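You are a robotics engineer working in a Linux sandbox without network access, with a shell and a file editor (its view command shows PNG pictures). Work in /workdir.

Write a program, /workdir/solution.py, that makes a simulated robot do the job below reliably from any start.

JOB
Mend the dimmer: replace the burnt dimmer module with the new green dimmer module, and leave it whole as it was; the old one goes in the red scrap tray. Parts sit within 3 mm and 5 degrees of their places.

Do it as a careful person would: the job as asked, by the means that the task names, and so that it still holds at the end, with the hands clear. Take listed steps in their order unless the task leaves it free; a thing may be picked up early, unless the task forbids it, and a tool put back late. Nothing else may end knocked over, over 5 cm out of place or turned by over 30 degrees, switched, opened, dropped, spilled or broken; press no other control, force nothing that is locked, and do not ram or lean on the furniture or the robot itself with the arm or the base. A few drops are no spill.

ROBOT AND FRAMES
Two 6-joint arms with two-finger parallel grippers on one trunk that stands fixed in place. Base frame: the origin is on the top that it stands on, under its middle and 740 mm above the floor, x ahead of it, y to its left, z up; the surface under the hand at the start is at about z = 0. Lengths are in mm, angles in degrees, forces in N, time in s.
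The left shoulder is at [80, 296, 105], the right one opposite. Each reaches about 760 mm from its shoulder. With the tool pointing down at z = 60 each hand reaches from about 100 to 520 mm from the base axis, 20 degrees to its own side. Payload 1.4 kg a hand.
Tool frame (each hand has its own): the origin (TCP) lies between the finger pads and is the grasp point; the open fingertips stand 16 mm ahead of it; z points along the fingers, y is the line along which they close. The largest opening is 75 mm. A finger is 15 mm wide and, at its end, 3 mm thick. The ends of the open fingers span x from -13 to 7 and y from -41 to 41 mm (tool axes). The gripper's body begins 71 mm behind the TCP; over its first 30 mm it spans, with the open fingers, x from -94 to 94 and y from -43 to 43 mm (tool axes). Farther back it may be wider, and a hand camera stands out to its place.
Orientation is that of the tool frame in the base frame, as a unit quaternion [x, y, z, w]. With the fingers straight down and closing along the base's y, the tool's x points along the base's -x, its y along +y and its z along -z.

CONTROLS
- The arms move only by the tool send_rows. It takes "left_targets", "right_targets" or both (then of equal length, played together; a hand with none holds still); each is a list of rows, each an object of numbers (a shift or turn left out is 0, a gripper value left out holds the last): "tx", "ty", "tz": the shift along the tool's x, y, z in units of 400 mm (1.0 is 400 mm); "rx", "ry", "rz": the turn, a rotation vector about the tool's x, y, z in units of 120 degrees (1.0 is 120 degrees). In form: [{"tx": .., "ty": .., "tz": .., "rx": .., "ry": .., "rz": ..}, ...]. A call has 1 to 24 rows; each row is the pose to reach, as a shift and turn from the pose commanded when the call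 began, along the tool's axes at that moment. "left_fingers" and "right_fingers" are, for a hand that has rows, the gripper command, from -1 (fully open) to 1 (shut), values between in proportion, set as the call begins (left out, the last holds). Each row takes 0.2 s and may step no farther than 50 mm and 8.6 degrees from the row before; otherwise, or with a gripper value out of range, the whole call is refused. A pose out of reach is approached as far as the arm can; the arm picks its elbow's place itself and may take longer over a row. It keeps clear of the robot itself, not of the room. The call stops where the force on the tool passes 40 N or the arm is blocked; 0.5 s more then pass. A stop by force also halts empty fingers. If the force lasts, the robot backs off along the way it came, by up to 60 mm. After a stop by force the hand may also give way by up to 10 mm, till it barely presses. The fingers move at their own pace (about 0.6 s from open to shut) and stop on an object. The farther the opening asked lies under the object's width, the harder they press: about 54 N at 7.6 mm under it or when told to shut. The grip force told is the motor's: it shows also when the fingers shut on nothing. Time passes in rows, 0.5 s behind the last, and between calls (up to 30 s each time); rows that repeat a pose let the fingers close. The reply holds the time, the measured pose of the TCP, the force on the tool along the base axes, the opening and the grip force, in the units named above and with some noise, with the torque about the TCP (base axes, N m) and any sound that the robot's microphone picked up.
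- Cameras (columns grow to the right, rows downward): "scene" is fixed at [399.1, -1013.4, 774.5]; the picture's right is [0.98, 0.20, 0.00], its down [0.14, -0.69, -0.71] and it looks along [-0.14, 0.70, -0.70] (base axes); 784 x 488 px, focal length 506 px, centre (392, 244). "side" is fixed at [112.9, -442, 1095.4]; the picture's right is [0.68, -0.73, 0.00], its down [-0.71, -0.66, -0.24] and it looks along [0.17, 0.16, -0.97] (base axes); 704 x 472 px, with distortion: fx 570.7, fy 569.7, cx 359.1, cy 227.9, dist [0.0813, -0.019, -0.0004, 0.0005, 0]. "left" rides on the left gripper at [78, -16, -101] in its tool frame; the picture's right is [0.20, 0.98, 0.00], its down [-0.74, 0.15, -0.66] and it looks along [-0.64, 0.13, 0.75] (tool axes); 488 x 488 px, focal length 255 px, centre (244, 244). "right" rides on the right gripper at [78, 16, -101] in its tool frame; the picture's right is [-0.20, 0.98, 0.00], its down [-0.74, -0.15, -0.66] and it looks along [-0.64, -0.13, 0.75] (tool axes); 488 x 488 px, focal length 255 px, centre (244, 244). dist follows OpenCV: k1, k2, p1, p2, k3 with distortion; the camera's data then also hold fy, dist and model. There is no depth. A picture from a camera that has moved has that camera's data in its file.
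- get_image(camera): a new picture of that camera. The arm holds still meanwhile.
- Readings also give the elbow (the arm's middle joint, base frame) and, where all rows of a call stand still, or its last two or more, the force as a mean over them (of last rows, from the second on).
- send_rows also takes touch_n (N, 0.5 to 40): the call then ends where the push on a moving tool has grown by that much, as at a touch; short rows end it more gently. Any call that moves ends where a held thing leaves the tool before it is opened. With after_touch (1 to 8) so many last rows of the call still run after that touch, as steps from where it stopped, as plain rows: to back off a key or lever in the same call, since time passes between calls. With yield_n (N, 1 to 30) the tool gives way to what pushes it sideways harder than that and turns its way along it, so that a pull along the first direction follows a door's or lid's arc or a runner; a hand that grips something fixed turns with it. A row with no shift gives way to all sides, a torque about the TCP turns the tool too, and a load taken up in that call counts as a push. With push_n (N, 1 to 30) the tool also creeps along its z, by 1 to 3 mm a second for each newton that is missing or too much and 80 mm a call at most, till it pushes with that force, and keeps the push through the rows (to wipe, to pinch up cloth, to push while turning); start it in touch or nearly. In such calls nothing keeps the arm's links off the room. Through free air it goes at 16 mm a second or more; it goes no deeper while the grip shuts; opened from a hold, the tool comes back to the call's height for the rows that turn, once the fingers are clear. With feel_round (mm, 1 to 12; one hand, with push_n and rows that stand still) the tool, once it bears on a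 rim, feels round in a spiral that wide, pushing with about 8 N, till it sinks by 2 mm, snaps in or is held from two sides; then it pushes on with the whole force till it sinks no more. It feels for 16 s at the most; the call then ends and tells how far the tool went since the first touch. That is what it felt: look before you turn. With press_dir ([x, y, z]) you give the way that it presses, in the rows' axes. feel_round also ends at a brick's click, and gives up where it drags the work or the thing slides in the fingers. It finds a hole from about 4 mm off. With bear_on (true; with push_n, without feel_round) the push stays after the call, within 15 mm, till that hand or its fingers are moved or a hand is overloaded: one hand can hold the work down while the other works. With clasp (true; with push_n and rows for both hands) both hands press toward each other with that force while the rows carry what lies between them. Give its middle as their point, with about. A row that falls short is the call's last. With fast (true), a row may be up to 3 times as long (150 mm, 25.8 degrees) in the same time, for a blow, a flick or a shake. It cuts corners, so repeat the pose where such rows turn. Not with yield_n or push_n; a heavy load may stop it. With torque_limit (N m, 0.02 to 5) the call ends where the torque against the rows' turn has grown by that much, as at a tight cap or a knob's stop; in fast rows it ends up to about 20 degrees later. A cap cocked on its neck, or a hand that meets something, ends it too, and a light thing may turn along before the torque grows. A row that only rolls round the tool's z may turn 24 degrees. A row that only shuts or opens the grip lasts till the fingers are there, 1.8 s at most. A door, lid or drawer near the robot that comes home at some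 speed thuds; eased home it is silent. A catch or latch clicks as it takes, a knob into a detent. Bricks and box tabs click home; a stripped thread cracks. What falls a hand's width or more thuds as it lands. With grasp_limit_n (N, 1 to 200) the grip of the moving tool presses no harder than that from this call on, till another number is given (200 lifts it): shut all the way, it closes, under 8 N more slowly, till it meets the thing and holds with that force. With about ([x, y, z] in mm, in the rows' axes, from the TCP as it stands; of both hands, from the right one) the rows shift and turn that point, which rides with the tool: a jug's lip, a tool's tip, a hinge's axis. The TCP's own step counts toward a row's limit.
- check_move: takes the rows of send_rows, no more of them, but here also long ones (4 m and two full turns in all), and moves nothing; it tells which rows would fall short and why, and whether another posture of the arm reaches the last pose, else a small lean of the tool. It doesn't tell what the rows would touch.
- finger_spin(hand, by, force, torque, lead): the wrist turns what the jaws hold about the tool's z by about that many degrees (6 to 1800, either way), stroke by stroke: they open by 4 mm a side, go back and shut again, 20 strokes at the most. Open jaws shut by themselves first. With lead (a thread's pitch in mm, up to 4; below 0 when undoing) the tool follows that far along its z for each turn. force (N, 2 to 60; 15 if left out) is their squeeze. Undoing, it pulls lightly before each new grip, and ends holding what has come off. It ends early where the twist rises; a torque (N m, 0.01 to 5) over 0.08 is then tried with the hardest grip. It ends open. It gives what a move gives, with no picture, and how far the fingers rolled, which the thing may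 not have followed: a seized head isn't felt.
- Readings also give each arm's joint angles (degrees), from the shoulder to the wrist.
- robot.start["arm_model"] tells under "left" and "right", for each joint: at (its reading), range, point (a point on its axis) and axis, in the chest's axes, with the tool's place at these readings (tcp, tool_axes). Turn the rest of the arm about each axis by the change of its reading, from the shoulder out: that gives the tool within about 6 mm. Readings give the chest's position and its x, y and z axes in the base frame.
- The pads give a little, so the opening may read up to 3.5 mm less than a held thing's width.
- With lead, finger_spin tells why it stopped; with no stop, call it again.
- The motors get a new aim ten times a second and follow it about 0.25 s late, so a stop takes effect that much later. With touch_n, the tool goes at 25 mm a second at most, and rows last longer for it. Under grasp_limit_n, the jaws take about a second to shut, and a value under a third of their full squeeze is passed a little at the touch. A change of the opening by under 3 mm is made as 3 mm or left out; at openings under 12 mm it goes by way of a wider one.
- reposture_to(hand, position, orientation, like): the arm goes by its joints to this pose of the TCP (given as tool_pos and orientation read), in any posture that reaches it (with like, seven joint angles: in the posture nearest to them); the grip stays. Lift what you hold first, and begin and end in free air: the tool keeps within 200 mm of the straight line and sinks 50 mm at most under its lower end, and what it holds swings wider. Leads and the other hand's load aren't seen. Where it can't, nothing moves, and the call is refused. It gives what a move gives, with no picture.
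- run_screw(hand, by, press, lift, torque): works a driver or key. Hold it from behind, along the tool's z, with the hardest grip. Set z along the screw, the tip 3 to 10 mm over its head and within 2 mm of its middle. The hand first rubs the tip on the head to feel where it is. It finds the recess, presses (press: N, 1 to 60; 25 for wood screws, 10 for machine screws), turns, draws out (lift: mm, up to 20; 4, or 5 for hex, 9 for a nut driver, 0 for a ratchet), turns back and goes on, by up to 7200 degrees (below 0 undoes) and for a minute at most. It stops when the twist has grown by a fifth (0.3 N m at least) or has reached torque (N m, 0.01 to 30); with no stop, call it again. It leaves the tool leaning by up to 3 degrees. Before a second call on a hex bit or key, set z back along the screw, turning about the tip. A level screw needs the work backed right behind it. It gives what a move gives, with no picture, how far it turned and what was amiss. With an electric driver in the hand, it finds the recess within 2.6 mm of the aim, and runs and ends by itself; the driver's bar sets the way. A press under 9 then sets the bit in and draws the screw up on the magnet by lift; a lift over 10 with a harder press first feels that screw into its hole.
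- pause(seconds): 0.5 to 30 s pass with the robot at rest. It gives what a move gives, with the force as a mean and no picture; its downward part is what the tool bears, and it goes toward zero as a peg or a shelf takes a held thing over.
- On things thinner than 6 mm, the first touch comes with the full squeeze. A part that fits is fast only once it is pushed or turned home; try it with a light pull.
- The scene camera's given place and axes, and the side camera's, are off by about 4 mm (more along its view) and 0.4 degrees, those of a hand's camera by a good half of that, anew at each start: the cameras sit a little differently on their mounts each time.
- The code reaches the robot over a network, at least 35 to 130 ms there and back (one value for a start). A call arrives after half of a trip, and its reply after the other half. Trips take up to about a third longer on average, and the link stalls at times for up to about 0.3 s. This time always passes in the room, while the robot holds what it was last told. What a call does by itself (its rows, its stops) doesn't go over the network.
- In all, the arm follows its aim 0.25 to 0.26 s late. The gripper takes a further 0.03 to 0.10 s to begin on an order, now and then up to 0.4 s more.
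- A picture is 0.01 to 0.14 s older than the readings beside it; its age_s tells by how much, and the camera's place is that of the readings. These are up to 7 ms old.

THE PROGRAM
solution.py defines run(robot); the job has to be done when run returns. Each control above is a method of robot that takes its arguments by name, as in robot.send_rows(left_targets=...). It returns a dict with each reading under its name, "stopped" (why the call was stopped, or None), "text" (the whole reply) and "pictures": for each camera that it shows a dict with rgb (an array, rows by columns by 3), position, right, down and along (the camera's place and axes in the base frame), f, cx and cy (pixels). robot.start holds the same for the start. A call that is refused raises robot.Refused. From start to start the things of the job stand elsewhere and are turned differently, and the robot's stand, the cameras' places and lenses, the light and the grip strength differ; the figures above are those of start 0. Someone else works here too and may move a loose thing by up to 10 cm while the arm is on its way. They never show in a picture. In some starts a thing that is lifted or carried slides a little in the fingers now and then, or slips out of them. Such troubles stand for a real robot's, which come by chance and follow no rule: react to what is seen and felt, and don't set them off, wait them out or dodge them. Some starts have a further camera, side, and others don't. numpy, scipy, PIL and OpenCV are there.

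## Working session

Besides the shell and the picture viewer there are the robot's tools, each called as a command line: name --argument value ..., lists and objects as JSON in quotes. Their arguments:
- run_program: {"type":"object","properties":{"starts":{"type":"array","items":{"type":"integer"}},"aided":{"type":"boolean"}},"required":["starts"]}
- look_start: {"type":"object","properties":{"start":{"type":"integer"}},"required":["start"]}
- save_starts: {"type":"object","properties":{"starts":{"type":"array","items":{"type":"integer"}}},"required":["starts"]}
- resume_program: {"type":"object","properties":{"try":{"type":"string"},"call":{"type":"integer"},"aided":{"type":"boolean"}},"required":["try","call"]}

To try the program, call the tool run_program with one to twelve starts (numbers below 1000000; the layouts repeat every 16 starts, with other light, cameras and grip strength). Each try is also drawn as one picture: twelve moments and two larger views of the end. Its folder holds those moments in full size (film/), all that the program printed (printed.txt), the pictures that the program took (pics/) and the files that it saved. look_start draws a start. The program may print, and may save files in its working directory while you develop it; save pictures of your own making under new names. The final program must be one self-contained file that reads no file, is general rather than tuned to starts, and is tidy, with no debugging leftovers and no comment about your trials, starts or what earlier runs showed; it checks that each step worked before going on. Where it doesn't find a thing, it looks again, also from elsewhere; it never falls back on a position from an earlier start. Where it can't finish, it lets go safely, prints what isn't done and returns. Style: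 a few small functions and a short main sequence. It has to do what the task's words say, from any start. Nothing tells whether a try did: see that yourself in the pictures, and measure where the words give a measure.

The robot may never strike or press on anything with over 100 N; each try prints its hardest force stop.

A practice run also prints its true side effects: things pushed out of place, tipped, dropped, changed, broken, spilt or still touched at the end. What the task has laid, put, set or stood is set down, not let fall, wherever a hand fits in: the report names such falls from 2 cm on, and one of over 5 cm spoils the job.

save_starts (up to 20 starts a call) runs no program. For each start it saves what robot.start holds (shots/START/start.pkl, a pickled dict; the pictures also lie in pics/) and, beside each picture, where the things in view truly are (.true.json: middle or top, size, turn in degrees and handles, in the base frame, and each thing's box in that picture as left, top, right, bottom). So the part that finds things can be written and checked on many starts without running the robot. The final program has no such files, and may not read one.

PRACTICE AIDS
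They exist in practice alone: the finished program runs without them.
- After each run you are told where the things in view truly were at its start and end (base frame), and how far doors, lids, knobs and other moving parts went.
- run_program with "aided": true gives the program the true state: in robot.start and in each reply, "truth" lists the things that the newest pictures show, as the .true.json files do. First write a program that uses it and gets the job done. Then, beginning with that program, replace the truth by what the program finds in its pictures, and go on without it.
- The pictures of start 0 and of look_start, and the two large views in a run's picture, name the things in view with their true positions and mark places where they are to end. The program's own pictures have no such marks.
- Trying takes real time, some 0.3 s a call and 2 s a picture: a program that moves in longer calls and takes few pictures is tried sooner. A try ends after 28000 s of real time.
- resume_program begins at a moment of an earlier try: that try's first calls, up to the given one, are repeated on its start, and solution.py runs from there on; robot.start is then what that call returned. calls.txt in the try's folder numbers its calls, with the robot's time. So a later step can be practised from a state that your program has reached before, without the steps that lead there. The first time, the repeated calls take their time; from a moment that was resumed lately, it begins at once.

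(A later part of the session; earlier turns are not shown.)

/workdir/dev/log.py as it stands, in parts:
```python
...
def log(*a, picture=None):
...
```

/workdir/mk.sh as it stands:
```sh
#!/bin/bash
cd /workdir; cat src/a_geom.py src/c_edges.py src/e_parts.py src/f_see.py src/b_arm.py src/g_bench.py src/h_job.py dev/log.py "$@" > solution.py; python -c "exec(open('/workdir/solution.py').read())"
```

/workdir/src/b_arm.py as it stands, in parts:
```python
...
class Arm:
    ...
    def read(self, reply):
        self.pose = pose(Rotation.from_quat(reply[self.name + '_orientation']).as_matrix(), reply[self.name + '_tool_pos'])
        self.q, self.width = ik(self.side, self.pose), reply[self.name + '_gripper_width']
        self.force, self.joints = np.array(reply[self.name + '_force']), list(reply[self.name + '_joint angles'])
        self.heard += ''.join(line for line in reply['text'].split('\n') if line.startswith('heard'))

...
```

run_program --starts '[107,27,43,59,20,36,16,17]' --aided true

```text
start 107: the program ran to its end; ended at 430 s after 223 calls; force stops 0; side effects: none; picture: runs/049_start107/film.png
truly, at the start (base frame, mm): dimmer base middle [372.0, -249.0, 6.0], turned -109.0 degrees; green dimmer module middle [484.0, -344.0, 20.0], turned 158.0 degrees; dimmer cover middle [372.0, -249.0, 21.0], turned -109.0 degrees; dimmer knob middle [372.0, -249.0, 43.0], turned -109.0 degrees; red scrap tray top [278.0, -85.0, 4.0], turned 33.0 degrees; masking tape middle [288.0, 416.0, 13.0], turned 39.0 degrees; scrap tray middle [278.0, -85.0, 15.0], turned 33.0 degrees; leaflet middle [506.0, 69.0, 133.0], turned -43.0 degrees; bench bin middle [175.0, 557.0, 30.0], turned -47.0 degrees
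truly, at the end (base frame, mm): dimmer base middle [379.0, -250.0, 6.0], turned -109.0 degrees; green dimmer module middle [379.0, -249.0, 24.0], turned -109.0 degrees; dimmer cover middle [379.0, -250.0, 21.0], turned -108.0 degrees; dimmer knob middle [379.0, -250.0, 43.0], turned -108.0 degrees; burnt dimmer module middle [289.0, -84.0, 24.0], turned -147.0 degrees; red scrap tray top [278.0, -85.0, 4.0], turned 33.0 degrees; masking tape middle [288.0, 416.0, 13.0], turned 39.0 degrees; bench bin middle [175.0, 557.0, 30.0], turned -47.0 degrees; leaflet middle [506.0, 69.0, 133.0], turned -43.0 degrees
calls 223 clock 429.6

start 27: the program ran to its end; ended at 437 s after 225 calls; force stops 0; side effects: none; picture: runs/049_start27/film.png
truly, at the start (base frame, mm): dimmer base middle [372.0, -249.0, 6.0], turned -109.0 degrees; green dimmer module middle [484.0, -344.0, 20.0], turned 158.0 degrees; dimmer cover middle [372.0, -249.0, 21.0], turned -109.0 degrees; dimmer knob middle [372.0, -249.0, 43.0], turned -109.0 degrees; red scrap tray top [278.0, -85.0, 4.0], turned 33.0 degrees; masking tape middle [288.0, 416.0, 13.0], turned 39.0 degrees; scrap tray middle [278.0, -85.0, 15.0], turned 33.0 degrees; bench bin middle [175.0, 557.0, 30.0], turned -47.0 degrees; leaflet middle [506.0, 69.0, 133.0], turned -43.0 degrees
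truly, at the end (base frame, mm): dimmer base middle [379.0, -248.0, 6.0], turned -108.0 degrees; green dimmer module middle [379.0, -248.0, 24.0], turned -108.0 degrees; dimmer cover middle [379.0, -248.0, 21.0], turned -108.0 degrees; dimmer knob middle [379.0, -248.0, 43.0], turned -109.0 degrees; burnt dimmer module middle [240.0, -83.0, 19.0], turned -116.0 degrees; red scrap tray top [278.0, -85.0, 4.0], turned 33.0 degrees; masking tape middle [288.0, 416.0, 13.0], turned 39.0 degrees; bench bin middle [175.0, 557.0, 30.0], turned -47.0 degrees; leaflet middle [506.0, 69.0, 133.0], turned -43.0 degrees
L91 put the burnt module in the tray | trouble: the right arm was stopped: stopped in row 11 (right hand): the held thing left the tool; the commanded pose is now the me
calls 225 clock 436.9

start 43: the program ran to its end; ended at 474 s after 239 calls; force stops 0; side effects: none; picture: runs/049_start43/film.png
truly, at the start (base frame, mm): dimmer base middle [372.0, -249.0, 6.0], turned -109.0 degrees; green dimmer module middle [484.0, -344.0, 20.0], turned 158.0 degrees; dimmer cover middle [372.0, -249.0, 21.0], turned -109.0 degrees; dimmer knob middle [372.0, -249.0, 43.0], turned -109.0 degrees; red scrap tray top [278.0, -85.0, 4.0], turned 33.0 degrees; masking tape middle [288.0, 416.0, 13.0], turned 39.0 degrees; scrap tray middle [278.0, -85.0, 15.0], turned 33.0 degrees; bench bin middle [175.0, 557.0, 30.0], turned -47.0 degrees; leaflet middle [506.0, 69.0, 133.0], turned -43.0 degrees
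truly, at the end (base frame, mm): dimmer base middle [382.0, -248.0, 6.0], turned -109.0 degrees; green dimmer module middle [382.0, -248.0, 24.0], turned -109.0 degrees; dimmer cover middle [382.0, -248.0, 21.0], turned -109.0 degrees; dimmer knob middle [382.0, -248.0, 43.0], turned -109.0 degrees; burnt dimmer module middle [284.0, -85.0, 24.0], turned -147.0 degrees; red scrap tray top [278.0, -85.0, 4.0], turned 33.0 degrees; masking tape middle [288.0, 416.0, 13.0], turned 39.0 degrees; bench bin middle [175.0, 557.0, 30.0], turned -47.0 degrees; leaflet middle [506.0, 69.0, 133.0], turned -43.0 degrees
L26 take the knob off | trouble: the right arm was stopped: stopped in row 6 (right hand): the held thing left the tool; the commanded pose is now the mea
calls 239 clock 473.6

start 59: the program ran to its end; ended at 539 s after 254 calls; force stops 0; side effects: none; picture: runs/049_start59/film.png
truly, at the start (base frame, mm): dimmer base middle [372.0, -249.0, 6.0], turned -109.0 degrees; green dimmer module middle [484.0, -344.0, 20.0], turned 158.0 degrees; dimmer cover middle [372.0, -249.0, 21.0], turned -109.0 degrees; dimmer knob middle [372.0, -249.0, 43.0], turned -109.0 degrees; red scrap tray top [278.0, -85.0, 4.0], turned 33.0 degrees; masking tape middle [288.0, 416.0, 13.0], turned 39.0 degrees; scrap tray middle [278.0, -85.0, 15.0], turned 33.0 degrees; leaflet middle [506.0, 69.0, 133.0], turned -43.0 degrees
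truly, at the end (base frame, mm): dimmer base middle [378.0, -245.0, 6.0], turned -109.0 degrees; green dimmer module middle [377.0, -245.0, 24.0], turned -109.0 degrees; dimmer cover middle [378.0, -245.0, 21.0], turned -109.0 degrees; dimmer knob middle [378.0, -245.0, 43.0], turned -109.0 degrees; burnt dimmer module middle [277.0, -86.0, 24.0], turned -146.0 degrees; red scrap tray top [278.0, -85.0, 4.0], turned 33.0 degrees; masking tape middle [288.0, 416.0, 13.0], turned 39.0 degrees; leaflet middle [506.0, 69.0, 133.0], turned -43.0 degrees
L121 fit the new module | trouble: the dimmer has moved
calls 254 clock 538.8

start 20: the program ran to its end; ended at 506 s after 252 calls; force stops 0; side effects: none; picture: runs/049_start20/film.png
truly, at the start (base frame, mm): dimmer base middle [275.0, 187.0, 6.0], turned -143.0 degrees; green dimmer module middle [247.0, 48.0, 20.0], turned -112.0 degrees; dimmer cover middle [275.0, 187.0, 21.0], turned -143.0 degrees; dimmer knob middle [275.0, 187.0, 43.0], turned -143.0 degrees; red scrap tray top [697.0, 162.0, 4.0], turned -178.0 degrees; leaflet middle [539.0, -136.0, 133.0], turned -173.0 degrees; scrap tray middle [697.0, 162.0, 15.0], turned -178.0 degrees; masking tape middle [740.0, -348.0, 13.0], turned -96.0 degrees
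truly, at the end (base frame, mm): dimmer base middle [268.0, 189.0, 6.0], turned -142.0 degrees; green dimmer module middle [268.0, 189.0, 24.0], turned 38.0 degrees; dimmer cover middle [268.0, 189.0, 21.0], turned -142.0 degrees; dimmer knob middle [268.0, 189.0, 43.0], turned -142.0 degrees; burnt dimmer module middle [689.0, 162.0, 24.0], turned -175.0 degrees; red scrap tray top [697.0, 162.0, 4.0], turned -178.0 degrees; leaflet middle [539.0, -136.0, 133.0], turned -173.0 degrees; bench bin middle [-80.0, -368.0, 30.0], turned -178.0 degrees
calls 252 clock 506.2

start 36: the program ran to its end; ended at 419 s after 218 calls; force stops 0; side effects: none; picture: runs/049_start36/film.png
truly, at the start (base frame, mm): dimmer base middle [275.0, 187.0, 6.0], turned -143.0 degrees; green dimmer module middle [247.0, 48.0, 20.0], turned -112.0 degrees; dimmer cover middle [275.0, 187.0, 21.0], turned -143.0 degrees; dimmer knob middle [275.0, 187.0, 43.0], turned -143.0 degrees; red scrap tray top [697.0, 162.0, 4.0], turned -178.0 degrees; leaflet middle [539.0, -136.0, 133.0], turned -173.0 degrees; scrap tray middle [697.0, 162.0, 15.0], turned -178.0 degrees; masking tape middle [740.0, -348.0, 13.0], turned -96.0 degrees
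truly, at the end (base frame, mm): dimmer base middle [270.0, 187.0, 6.0], turned -143.0 degrees; green dimmer module middle [270.0, 187.0, 24.0], turned -142.0 degrees; dimmer cover middle [270.0, 187.0, 21.0], turned -143.0 degrees; dimmer knob middle [270.0, 187.0, 43.0], turned -143.0 degrees; burnt dimmer module middle [682.0, 158.0, 24.0], turned -27.0 degrees; red scrap tray top [697.0, 162.0, 4.0], turned -178.0 degrees; leaflet middle [539.0, -136.0, 133.0], turned -173.0 degrees; bench bin middle [-80.0, -368.0, 30.0], turned -178.0 degrees
calls 218 clock 419.1

start 16: the program ran to its end; ended at 494 s after 258 calls; force stops 0; side effects: none; picture: runs/049_start16/film.png
truly, at the start (base frame, mm): dimmer base middle [454.0, -552.0, 6.0], turned -72.0 degrees; green dimmer module middle [275.0, -348.0, 20.0], turned -43.0 degrees; dimmer cover middle [454.0, -552.0, 21.0], turned -72.0 degrees; dimmer knob middle [454.0, -552.0, 43.0], turned -72.0 degrees; red scrap tray top [175.0, -8.0, 4.0], turned -15.0 degrees; masking tape middle [359.0, 274.0, 13.0], turned 39.0 degrees; bench bin middle [246.0, 416.0, 30.0], turned -47.0 degrees; scrap tray middle [175.0, -8.0, 15.0], turned -15.0 degrees; leaflet middle [530.0, -25.0, 133.0], turned -60.0 degrees; bench bin middle [69.0, 593.0, 30.0], turned -43.0 degrees
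truly, at the end (base frame, mm): dimmer base middle [452.0, -549.0, 6.0], turned -72.0 degrees; green dimmer module middle [452.0, -549.0, 24.0], turned 108.0 degrees; dimmer cover middle [452.0, -549.0, 21.0], turned -72.0 degrees; dimmer knob middle [452.0, -549.0, 43.0], turned -72.0 degrees; burnt dimmer module middle [174.0, -8.0, 24.0], turned 135.0 degrees; red scrap tray top [175.0, -8.0, 4.0], turned -15.0 degrees; bench bin middle [246.0, 416.0, 30.0], turned -47.0 degrees; bench bin middle [69.0, 593.0, 30.0], turned -43.0 degrees; masking tape middle [359.0, 274.0, 13.0], turned 39.0 degrees
calls 258 clock 494.3

start 17: the program ran to its end; ended at 453 s after 227 calls; force stops 0; side effects: none; picture: runs/049_start17/film.png
truly, at the start (base frame, mm): dimmer base middle [224.0, 183.0, 6.0], turned -127.0 degrees; green dimmer module middle [222.0, -40.0, 20.0], turned -120.0 degrees; dimmer cover middle [224.0, 183.0, 21.0], turned -127.0 degrees; dimmer knob middle [224.0, 183.0, 43.0], turned -127.0 degrees; red scrap tray top [123.0, 561.0, 4.0], turned -80.0 degrees; leaflet middle [496.0, 109.0, 133.0], turned -98.0 degrees; bench bin middle [668.0, -280.0, 30.0], turned -88.0 degrees; masking tape middle [648.0, 540.0, 13.0], turned -6.0 degrees; scrap tray middle [123.0, 561.0, 15.0], turned -80.0 degrees
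truly, at the end (base frame, mm): dimmer base middle [225.0, 180.0, 6.0], turned -127.0 degrees; green dimmer module middle [225.0, 181.0, 24.0], turned 53.0 degrees; dimmer cover middle [225.0, 180.0, 21.0], turned -126.0 degrees; dimmer knob middle [225.0, 180.0, 43.0], turned -125.0 degrees; burnt dimmer module middle [119.0, 558.0, 24.0], turned -79.0 degrees; red scrap tray top [123.0, 561.0, 4.0], turned -80.0 degrees; scrap tray middle [123.0, 561.0, 15.0], turned -80.0 degrees
calls 227 clock 453.0
```

run_program --starts '[200,201,202,204,205,206,207,208,209,210,211,213]' --aided true

```text
start 200: the program ran to its end; ended at 474 s after 250 calls; force stops 0; side effects: none; picture: runs/050_start200/film.png
truly, at the start (base frame, mm): dimmer base middle [337.0, -217.0, 6.0], turned -112.0 degrees; green dimmer module middle [398.0, -437.0, 20.0], turned 120.0 degrees; dimmer cover middle [337.0, -217.0, 21.0], turned -112.0 degrees; dimmer knob middle [337.0, -217.0, 43.0], turned -112.0 degrees; red scrap tray top [183.0, 23.0, 4.0], turned -32.0 degrees; masking tape middle [359.0, 274.0, 13.0], turned 39.0 degrees; bench bin middle [246.0, 416.0, 30.0], turned -47.0 degrees; leaflet middle [567.0, -46.0, 133.0], turned -48.0 degrees; scrap tray middle [183.0, 23.0, 15.0], turned -32.0 degrees
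truly, at the end (base frame, mm): dimmer base middle [334.0, -218.0, 6.0], turned -112.0 degrees; green dimmer module middle [334.0, -218.0, 24.0], turned -112.0 degrees; dimmer cover middle [334.0, -218.0, 21.0], turned -112.0 degrees; dimmer knob middle [334.0, -218.0, 43.0], turned -111.0 degrees; burnt dimmer module middle [187.0, 18.0, 24.0], turned -2.0 degrees; red scrap tray top [183.0, 23.0, 4.0], turned -32.0 degrees; masking tape middle [359.0, 274.0, 13.0], turned 39.0 degrees; bench bin middle [246.0, 416.0, 30.0], turned -47.0 degrees; scrap tray middle [183.0, 23.0, 15.0], turned -32.0 degrees; leaflet middle [567.0, -46.0, 133.0], turned -48.0 degrees
calls 250 clock 473.8

start 201: the program ran to its end; ended at 401 s after 201 calls; force stops 0; side effects: none; picture: runs/050_start201/film.png
truly, at the start (base frame, mm): dimmer base middle [207.0, -42.0, 6.0], turned -50.0 degrees; green dimmer module middle [289.0, -404.0, 20.0], turned -138.0 degrees; dimmer cover middle [207.0, -42.0, 21.0], turned -50.0 degrees; dimmer knob middle [207.0, -42.0, 43.0], turned -50.0 degrees; red scrap tray top [211.0, 200.0, 4.0], turned -125.0 degrees; scrap tray middle [211.0, 200.0, 15.0], turned -125.0 degrees; leaflet middle [495.0, -50.0, 133.0], turned -90.0 degrees; masking tape middle [648.0, 290.0, 13.0], turned -6.0 degrees; bench bin middle [668.0, 470.0, 30.0], turned -92.0 degrees; bench bin middle [668.0, -530.0, 30.0], turned -88.0 degrees
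truly, at the end (base frame, mm): dimmer base middle [212.0, -44.0, 6.0], turned -49.0 degrees; green dimmer module middle [212.0, -44.0, 24.0], turned -49.0 degrees; dimmer cover middle [212.0, -44.0, 21.0], turned -49.0 degrees; dimmer knob middle [212.0, -44.0, 43.0], turned -45.0 degrees; burnt dimmer module middle [217.0, 198.0, 24.0], turned -93.0 degrees; red scrap tray top [211.0, 200.0, 4.0], turned -125.0 degrees; scrap tray middle [211.0, 200.0, 15.0], turned -125.0 degrees
L127 fit the cover | trouble: the cover has moved
calls 201 clock 401.4

start 202: the program ran to its end; ended at 582 s after 287 calls; force stops 1, the hardest at 40 N; side effects: none; picture: runs/050_start202/film.png
truly, at the start (base frame, mm): dimmer base middle [400.0, -76.0, 6.0], turned -96.0 degrees; green dimmer module middle [235.0, -141.0, 20.0], turned -156.0 degrees; dimmer cover middle [400.0, -76.0, 21.0], turned -96.0 degrees; dimmer knob middle [400.0, -76.0, 43.0], turned -96.0 degrees; red scrap tray top [265.0, 319.0, 4.0], turned -66.0 degrees; scrap tray middle [265.0, 319.0, 15.0], turned -66.0 degrees; leaflet middle [579.0, -84.0, 133.0], turned -91.0 degrees; masking tape middle [698.0, 290.0, 13.0], turned -6.0 degrees; bench bin middle [718.0, 470.0, 30.0], turned -92.0 degrees; bench bin middle [718.0, -530.0, 30.0], turned -88.0 degrees
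truly, at the end (base frame, mm): dimmer base middle [395.0, -81.0, 6.0], turned -96.0 degrees; green dimmer module middle [395.0, -81.0, 24.0], turned -96.0 degrees; dimmer cover middle [395.0, -81.0, 21.0], turned -96.0 degrees; dimmer knob middle [395.0, -81.0, 43.0], turned -96.0 degrees; burnt dimmer module middle [261.0, 326.0, 24.0], turned -64.0 degrees; red scrap tray top [265.0, 319.0, 4.0], turned -66.0 degrees; scrap tray middle [265.0, 319.0, 15.0], turned -66.0 degrees
calls 287 clock 582.2

start 204: the program ran to its end; ended at 423 s after 218 calls; force stops 0; side effects: none; picture: runs/050_start204/film.png
truly, at the start (base frame, mm): dimmer base middle [313.0, -82.0, 6.0], turned -32.0 degrees; green dimmer module middle [258.0, -452.0, 20.0], turned -61.0 degrees; dimmer cover middle [313.0, -82.0, 21.0], turned -32.0 degrees; dimmer knob middle [313.0, -82.0, 43.0], turned -32.0 degrees; red scrap tray top [344.0, 306.0, 4.0], turned -51.0 degrees; scrap tray middle [344.0, 306.0, 15.0], turned -51.0 degrees; masking tape middle [698.0, 290.0, 13.0], turned -6.0 degrees; leaflet middle [591.0, -30.0, 133.0], turned -104.0 degrees; bench bin middle [718.0, 470.0, 30.0], turned -92.0 degrees; bench bin middle [718.0, -530.0, 30.0], turned -88.0 degrees
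truly, at the end (base frame, mm): dimmer base middle [310.0, -78.0, 6.0], turned -32.0 degrees; green dimmer module middle [310.0, -77.0, 24.0], turned -32.0 degrees; dimmer cover middle [310.0, -78.0, 21.0], turned -32.0 degrees; dimmer knob middle [310.0, -78.0, 43.0], turned -32.0 degrees; burnt dimmer module middle [345.0, 305.0, 24.0], turned -110.0 degrees; red scrap tray top [344.0, 306.0, 4.0], turned -51.0 degrees; scrap tray middle [344.0, 306.0, 15.0], turned -51.0 degrees
calls 218 clock 422.9

start 205: the program ran to its end; ended at 548 s after 280 calls; force stops 0; side effects: none; picture: runs/050_start205/film.png
truly, at the start (base frame, mm): dimmer base middle [365.0, 284.0, 6.0], turned 24.0 degrees; green dimmer module middle [435.0, 413.0, 20.0], turned -78.0 degrees; dimmer cover middle [365.0, 284.0, 21.0], turned 24.0 degrees; dimmer knob middle [365.0, 284.0, 43.0], turned 24.0 degrees; red scrap tray top [134.0, 113.0, 4.0], turned 71.0 degrees; scrap tray middle [134.0, 113.0, 15.0], turned 71.0 degrees; leaflet middle [66.0, 574.0, 133.0], turned 42.0 degrees
truly, at the end (base frame, mm): dimmer base middle [360.0, 278.0, 6.0], turned 24.0 degrees; green dimmer module middle [360.0, 277.0, 24.0], turned -156.0 degrees; dimmer cover middle [360.0, 278.0, 21.0], turned 24.0 degrees; dimmer knob middle [360.0, 278.0, 43.0], turned 24.0 degrees; burnt dimmer module middle [134.0, 119.0, 24.0], turned 132.0 degrees; red scrap tray top [134.0, 113.0, 4.0], turned 71.0 degrees; leaflet middle [66.0, 574.0, 133.0], turned 42.0 degrees
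L184 fit the cover | trouble: the cover has moved
calls 280 clock 547.6

start 206: the program ran to its end; ended at 428 s after 223 calls; force stops 0; side effects: none; picture: runs/050_start206/film.png
truly, at the start (base frame, mm): dimmer base middle [220.0, 228.0, 6.0], turned -112.0 degrees; green dimmer module middle [408.0, 60.0, 20.0], turned 39.0 degrees; dimmer cover middle [220.0, 228.0, 21.0], turned -112.0 degrees; dimmer knob middle [220.0, 228.0, 43.0], turned -112.0 degrees; red scrap tray top [258.0, 492.0, 4.0], turned -80.0 degrees; leaflet middle [629.0, 170.0, 133.0], turned -78.0 degrees; scrap tray middle [258.0, 492.0, 15.0], turned -80.0 degrees; bench bin middle [718.0, -330.0, 30.0], turned -88.0 degrees; masking tape middle [698.0, 490.0, 13.0], turned -6.0 degrees
truly, at the end (base frame, mm): dimmer base middle [217.0, 226.0, 6.0], turned -111.0 degrees; green dimmer module middle [217.0, 226.0, 24.0], turned 69.0 degrees; dimmer cover middle [217.0, 226.0, 21.0], turned -111.0 degrees; dimmer knob middle [217.0, 226.0, 43.0], turned -111.0 degrees; burnt dimmer module middle [259.0, 494.0, 24.0], turned 101.0 degrees; red scrap tray top [258.0, 492.0, 4.0], turned -80.0 degrees; scrap tray middle [258.0, 492.0, 15.0], turned -80.0 degrees
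calls 223 clock 427.7

start 207: the program ran to its end; ended at 483 s after 244 calls; force stops 0; side effects: none; picture: runs/050_start207/film.png
truly, at the start (base frame, mm): dimmer base middle [396.0, -173.0, 6.0], turned 14.0 degrees; green dimmer module middle [292.0, -252.0, 20.0], turned 173.0 degrees; dimmer cover middle [396.0, -173.0, 21.0], turned 14.0 degrees; dimmer knob middle [396.0, -173.0, 43.0], turned 14.0 degrees; red scrap tray top [200.0, 18.0, 4.0], turned -83.0 degrees; masking tape middle [359.0, 345.0, 13.0], turned 39.0 degrees; bench bin middle [246.0, 486.0, 30.0], turned -47.0 degrees; scrap tray middle [200.0, 18.0, 15.0], turned -83.0 degrees; leaflet middle [576.0, 16.0, 133.0], turned -57.0 degrees
truly, at the end (base frame, mm): dimmer base middle [395.0, -168.0, 6.0], turned 14.0 degrees; green dimmer module middle [396.0, -168.0, 24.0], turned -166.0 degrees; dimmer cover middle [395.0, -168.0, 21.0], turned 14.0 degrees; dimmer knob middle [395.0, -168.0, 43.0], turned 15.0 degrees; burnt dimmer module middle [199.0, 20.0, 24.0], turned -83.0 degrees; red scrap tray top [200.0, 18.0, 4.0], turned -83.0 degrees; masking tape middle [359.0, 345.0, 13.0], turned 39.0 degrees; scrap tray middle [200.0, 18.0, 15.0], turned -83.0 degrees; leaflet middle [576.0, 16.0, 133.0], turned -57.0 degrees
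calls 244 clock 483.1

start 208: the program ran to its end; ended at 490 s after 255 calls; force stops 0; side effects: none; picture: runs/050_start208/film.png
truly, at the start (base frame, mm): dimmer base middle [454.0, -552.0, 6.0], turned -72.0 degrees; green dimmer module middle [275.0, -348.0, 20.0], turned -43.0 degrees; dimmer cover middle [454.0, -552.0, 21.0], turned -72.0 degrees; dimmer knob middle [454.0, -552.0, 43.0], turned -72.0 degrees; red scrap tray top [175.0, -8.0, 4.0], turned -15.0 degrees; masking tape middle [359.0, 274.0, 13.0], turned 39.0 degrees; bench bin middle [246.0, 416.0, 30.0], turned -47.0 degrees; scrap tray middle [175.0, -8.0, 15.0], turned -15.0 degrees; leaflet middle [530.0, -25.0, 133.0], turned -60.0 degrees; bench bin middle [69.0, 593.0, 30.0], turned -43.0 degrees
truly, at the end (base frame, mm): dimmer base middle [457.0, -548.0, 6.0], turned -72.0 degrees; green dimmer module middle [457.0, -548.0, 24.0], turned 108.0 degrees; dimmer cover middle [457.0, -548.0, 21.0], turned -72.0 degrees; dimmer knob middle [457.0, -548.0, 43.0], turned -71.0 degrees; burnt dimmer module middle [170.0, -3.0, 24.0], turned 134.0 degrees; red scrap tray top [175.0, -8.0, 4.0], turned -15.0 degrees; bench bin middle [246.0, 416.0, 30.0], turned -47.0 degrees; bench bin middle [69.0, 593.0, 30.0], turned -43.0 degrees; masking tape middle [359.0, 274.0, 13.0], turned 39.0 degrees
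calls 255 clock 489.6

start 209: the program ran to its end; ended at 522 s after 262 calls; force stops 0; side effects: none; picture: runs/050_start209/film.png
truly, at the start (base frame, mm): dimmer base middle [224.0, 183.0, 6.0], turned -127.0 degrees; green dimmer module middle [222.0, -40.0, 20.0], turned -120.0 degrees; dimmer cover middle [224.0, 183.0, 21.0], turned -127.0 degrees; dimmer knob middle [224.0, 183.0, 43.0], turned -127.0 degrees; red scrap tray top [123.0, 561.0, 4.0], turned -80.0 degrees; leaflet middle [496.0, 109.0, 133.0], turned -98.0 degrees; bench bin middle [668.0, -280.0, 30.0], turned -88.0 degrees; masking tape middle [648.0, 540.0, 13.0], turned -6.0 degrees; scrap tray middle [123.0, 561.0, 15.0], turned -80.0 degrees
truly, at the end (base frame, mm): dimmer base middle [226.0, 184.0, 6.0], turned -127.0 degrees; green dimmer module middle [225.0, 184.0, 24.0], turned -127.0 degrees; dimmer cover middle [226.0, 184.0, 21.0], turned -127.0 degrees; dimmer knob middle [226.0, 184.0, 43.0], turned -128.0 degrees; red scrap tray top [123.0, 561.0, 4.0], turned -80.0 degrees; scrap tray middle [123.0, 561.0, 15.0], turned -80.0 degrees
L100 fit the new module | trouble: the new module has moved
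L113 fit the new module | trouble: the left arm was stopped: stopped in row 8 (left hand): the held thing left the tool; the commanded pose is now the measu
L126 fit the new module | trouble: the left arm was stopped: stopped in row 8 (left hand): the held thing left the tool; the commanded pose is now the measu
calls 262 clock 521.6

start 210: the program ran to its end; ended at 547 s after 275 calls; force stops 0; side effects: none; picture: runs/050_start210/film.png
truly, at the start (base frame, mm): dimmer base middle [284.0, 252.0, 6.0], turned -55.0 degrees; green dimmer module middle [100.0, 54.0, 20.0], turned 103.0 degrees; dimmer cover middle [284.0, 252.0, 21.0], turned -55.0 degrees; dimmer knob middle [284.0, 252.0, 43.0], turned -55.0 degrees; red scrap tray top [503.0, 394.0, 4.0], turned -135.0 degrees; scrap tray middle [503.0, 394.0, 15.0], turned -135.0 degrees; leaflet middle [551.0, -29.0, 133.0], turned -150.0 degrees; bench bin middle [274.0, -458.0, 30.0], turned -133.0 degrees
truly, at the end (base frame, mm): dimmer base middle [281.0, 249.0, 6.0], turned -55.0 degrees; green dimmer module middle [282.0, 249.0, 24.0], turned -55.0 degrees; dimmer cover middle [281.0, 249.0, 21.0], turned -55.0 degrees; dimmer knob middle [281.0, 249.0, 43.0], turned -55.0 degrees; burnt dimmer module middle [492.0, 382.0, 24.0], turned 76.0 degrees; red scrap tray top [503.0, 394.0, 4.0], turned -135.0 degrees; bench bin middle [274.0, -458.0, 30.0], turned -133.0 degrees; leaflet middle [551.0, -29.0, 133.0], turned -150.0 degrees; scrap tray middle [503.0, 394.0, 15.0], turned -135.0 degrees
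calls 275 clock 546.8

start 211: the program ran to its end; ended at 491 s after 254 calls; force stops 0; side effects: none; picture: runs/050_start211/film.png
truly, at the start (base frame, mm): dimmer base middle [238.0, -284.0, 6.0], turned -100.0 degrees; green dimmer module middle [374.0, -162.0, 20.0], turned -115.0 degrees; dimmer cover middle [238.0, -284.0, 21.0], turned -100.0 degrees; dimmer knob middle [238.0, -284.0, 43.0], turned -100.0 degrees; red scrap tray top [153.0, 42.0, 4.0], turned -13.0 degrees; masking tape middle [359.0, 345.0, 13.0], turned 39.0 degrees; leaflet middle [570.0, -40.0, 133.0], turned -41.0 degrees; scrap tray middle [153.0, 42.0, 15.0], turned -13.0 degrees
truly, at the end (base frame, mm): dimmer base middle [241.0, -282.0, 6.0], turned -100.0 degrees; green dimmer module middle [241.0, -281.0, 24.0], turned -100.0 degrees; dimmer cover middle [241.0, -282.0, 21.0], turned -100.0 degrees; dimmer knob middle [241.0, -282.0, 43.0], turned -100.0 degrees; burnt dimmer module middle [149.0, 43.0, 24.0], turned 167.0 degrees; red scrap tray top [153.0, 42.0, 4.0], turned -13.0 degrees; masking tape middle [359.0, 345.0, 13.0], turned 39.0 degrees; scrap tray middle [153.0, 42.0, 15.0], turned -13.0 degrees
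calls 254 clock 491.3

start 213: the program ran to its end; ended at 553 s after 285 calls; force stops 0; side effects: none; picture: runs/050_start213/film.png
truly, at the start (base frame, mm): dimmer base middle [264.0, -342.0, 6.0], turned -26.0 degrees; green dimmer module middle [351.0, -526.0, 20.0], turned -93.0 degrees; dimmer cover middle [264.0, -342.0, 21.0], turned -26.0 degrees; dimmer knob middle [264.0, -342.0, 43.0], turned -26.0 degrees; red scrap tray top [182.0, -141.0, 4.0], turned -46.0 degrees; leaflet middle [578.0, -161.0, 133.0], turned -82.0 degrees; scrap tray middle [182.0, -141.0, 15.0], turned -46.0 degrees; masking tape middle [698.0, 190.0, 13.0], turned -6.0 degrees; bench bin middle [718.0, 370.0, 30.0], turned -92.0 degrees
truly, at the end (base frame, mm): dimmer base middle [261.0, -343.0, 6.0], turned -26.0 degrees; green dimmer module middle [261.0, -343.0, 24.0], turned 154.0 degrees; dimmer cover middle [261.0, -343.0, 21.0], turned -26.0 degrees; dimmer knob middle [261.0, -343.0, 43.0], turned -25.0 degrees; burnt dimmer module middle [180.0, -144.0, 24.0], turned 132.0 degrees; red scrap tray top [182.0, -141.0, 4.0], turned -46.0 degrees
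calls 285 clock 552.8
```

```bash
cd /workdir; grep -n -B3 -A3 "^tray" runs/050_start209/log.txt | cut -c1-220; grep -h "^tray" runs/049*/log.txt runs/050*/log.txt | tr '\n' ';'; echo; grep -n -B8 -A6 "passed its limit" runs/050_start202/log.txt | grep -v true: | cut -c1-200; grep "true:.*old" runs/050_start209/log.txt | tail -1
```

```text
91-  travel left spread 20 least 32.47 ends 32.47 high 0.0 
92-  spot scrap tray 1.0 [121.32 560.68   3.22  -1.05   1.97 -79.67] [p13]
93-      true: base [239 152   6] y-61 t0 | green module [222 -40  20] y-120 t0 | cover [243 389  13] y-61 t0 | knob [297 266   9] y-31 t0 | burnt module [123 558  24] y100 t0
94:tray 0.21 0.96 
95-STEP fit the new module  call 112 t 229.8
96-choose new module [(63, 'left'), (43, 'left'), (28, 'left'), (-60, 'left'), (20, 'right'), (40, 'right'), (25, 'right'), (-15, 'right')] 
97-  travel left spread 20 least 30.92 ends 31.0 high 0.0 
tray 0.22 0.96 ;tray 0.22 0.97 ;tray 0.22 0.95 ;tray 0.22 0.99 ;tray 0.18 0.97 ;tray 0.23 1.0 ;tray 0.2 0.97 ;tray 0.21 0.95 ;tray 0.21 0.94 ;tray 0.21 0.97 ;tray 0.2 0.95 ;tray 0.21 0.98 ;tray 0.21 0.94 ;tray 0.2 0.95 ;tray 0.19 0.94 ;tray 0.21 0.95 ;tray 0.21 0.96 ;tray 0.21 0.99 ;tray 0.23 0.96 ;tray 0.21 0.96 ;
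48-  travel left spread 20 least 26.64 ends 26.64 high 0.0 
49-  offset 0.93 [  -0.97   -1.45   73.5   126.59 -127.24   -0.66] [-0.5  0.4  0. ] [p9]
51-    miss [-1.45 -0.92 -3.52  0.66 -0.07 -0.3 ] 
52-take knob left 31.1 [-1.92  0.41 -0.24 -0.1  -0.36 -0.18] 
53-  pull 8 [-0.7  0.8  0.9] [-1.9 -0.6 -8.7] [-1.2 -0.3 27.8]  
54-  pull 16 [-0.3  1.   1.8] [ -2.6  -0.8 -12.4] [-1.4 -0.8 26.9]  
55:      !! 56 send_rows ['heard: pop'] stopped in row 3 (right hand): the force on the tool passed its limit at 40 N (the readings are from after the stop); the commanded pose is now the measured one
56-  stop [-0.4  0.4  0.3] [  0.16   7.26   4.67   2.35 -20.36  -5.02] 
57-  pull 24 [ 3.1 -3.1  8.8] [1.8 0.4 4.6] [-0.4  0.4  0.3] heard: pop 
58-  held knob 1.0 [ 2.67  0.07 18.88] [-0.07 -0.63  0.34  0.28  0.3   0.  ] 
59-park knob 59.41 28.05 [420. 210.   0.   0.   0. -30.] 
60-  travel left spread 12 least 29.48 ends 32.3 high 0.0 
61-  lower [ 0.18 -1.69  4.01] [ 0.4 -0.7 -0.3] 
```

View /workdir/runs/050_start209/film.png

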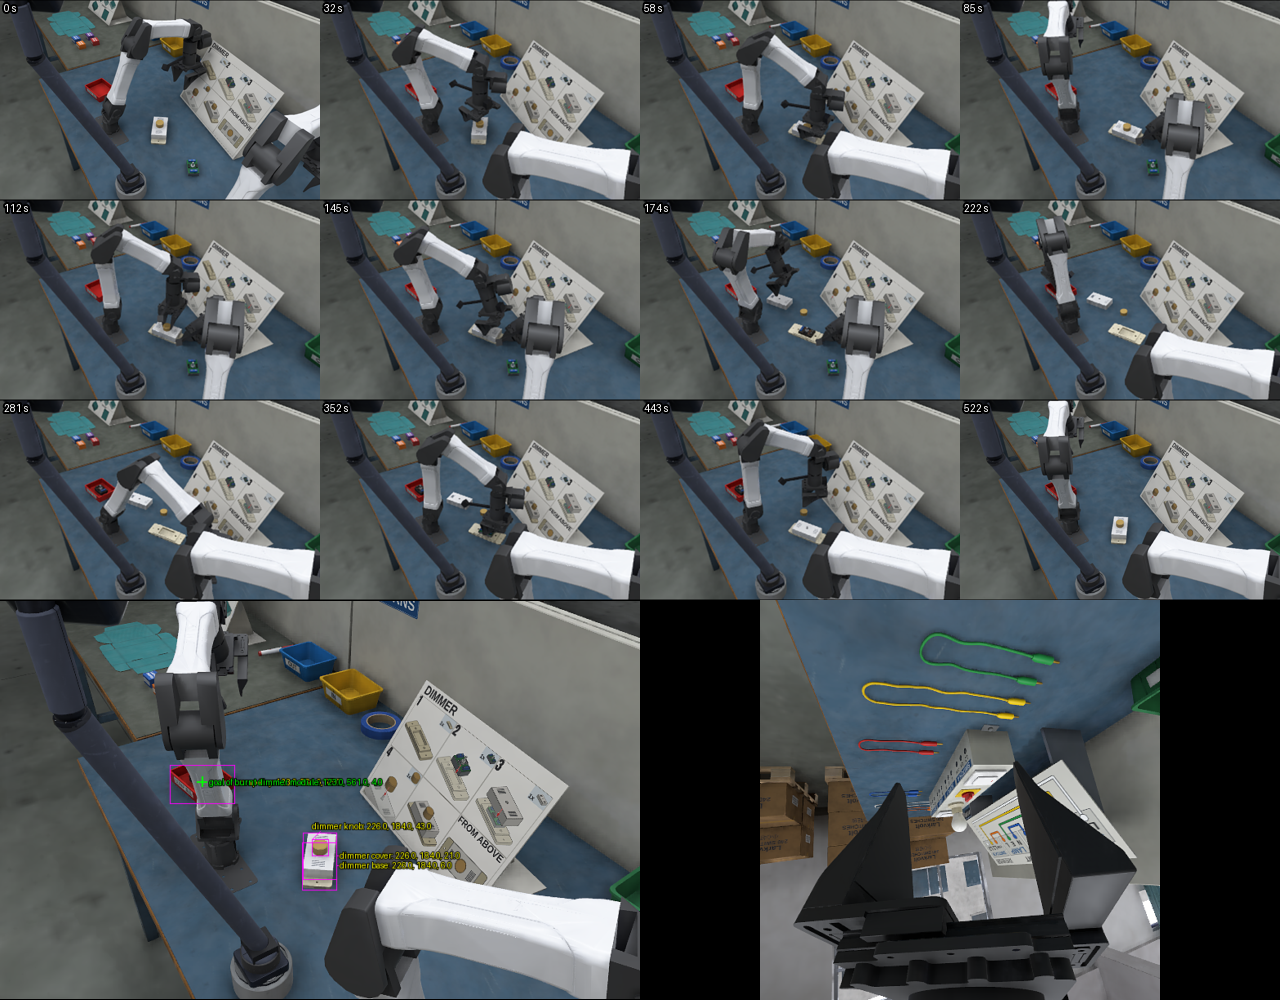

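```bash
cd /workdir; cp -r src old/src_050; cat > /tmp/noside.py <<'E'
MAX_TROUBLES = 8
_main = main
def main(robot):
    robot.start = dict(robot.start, pictures={k: v for k, v in robot.start['pictures'].items() if k != 'side'})
    _main(robot)
E
./mk.sh /tmp/noside.py; cat > dev/judge.py <<'E'
import sys,re,glob
for d in sorted(glob.glob(f'/workdir/runs/{sys.argv[1]}_*')):
    t=open(d+'/log.txt').read()
    print(d.split('/')[-1],[ (m[0],float(m[1])) for m in re.findall(r'survey (\w+)[ a-z]* ([\d.]+)',t)])
E
```

```text
(no output)
```

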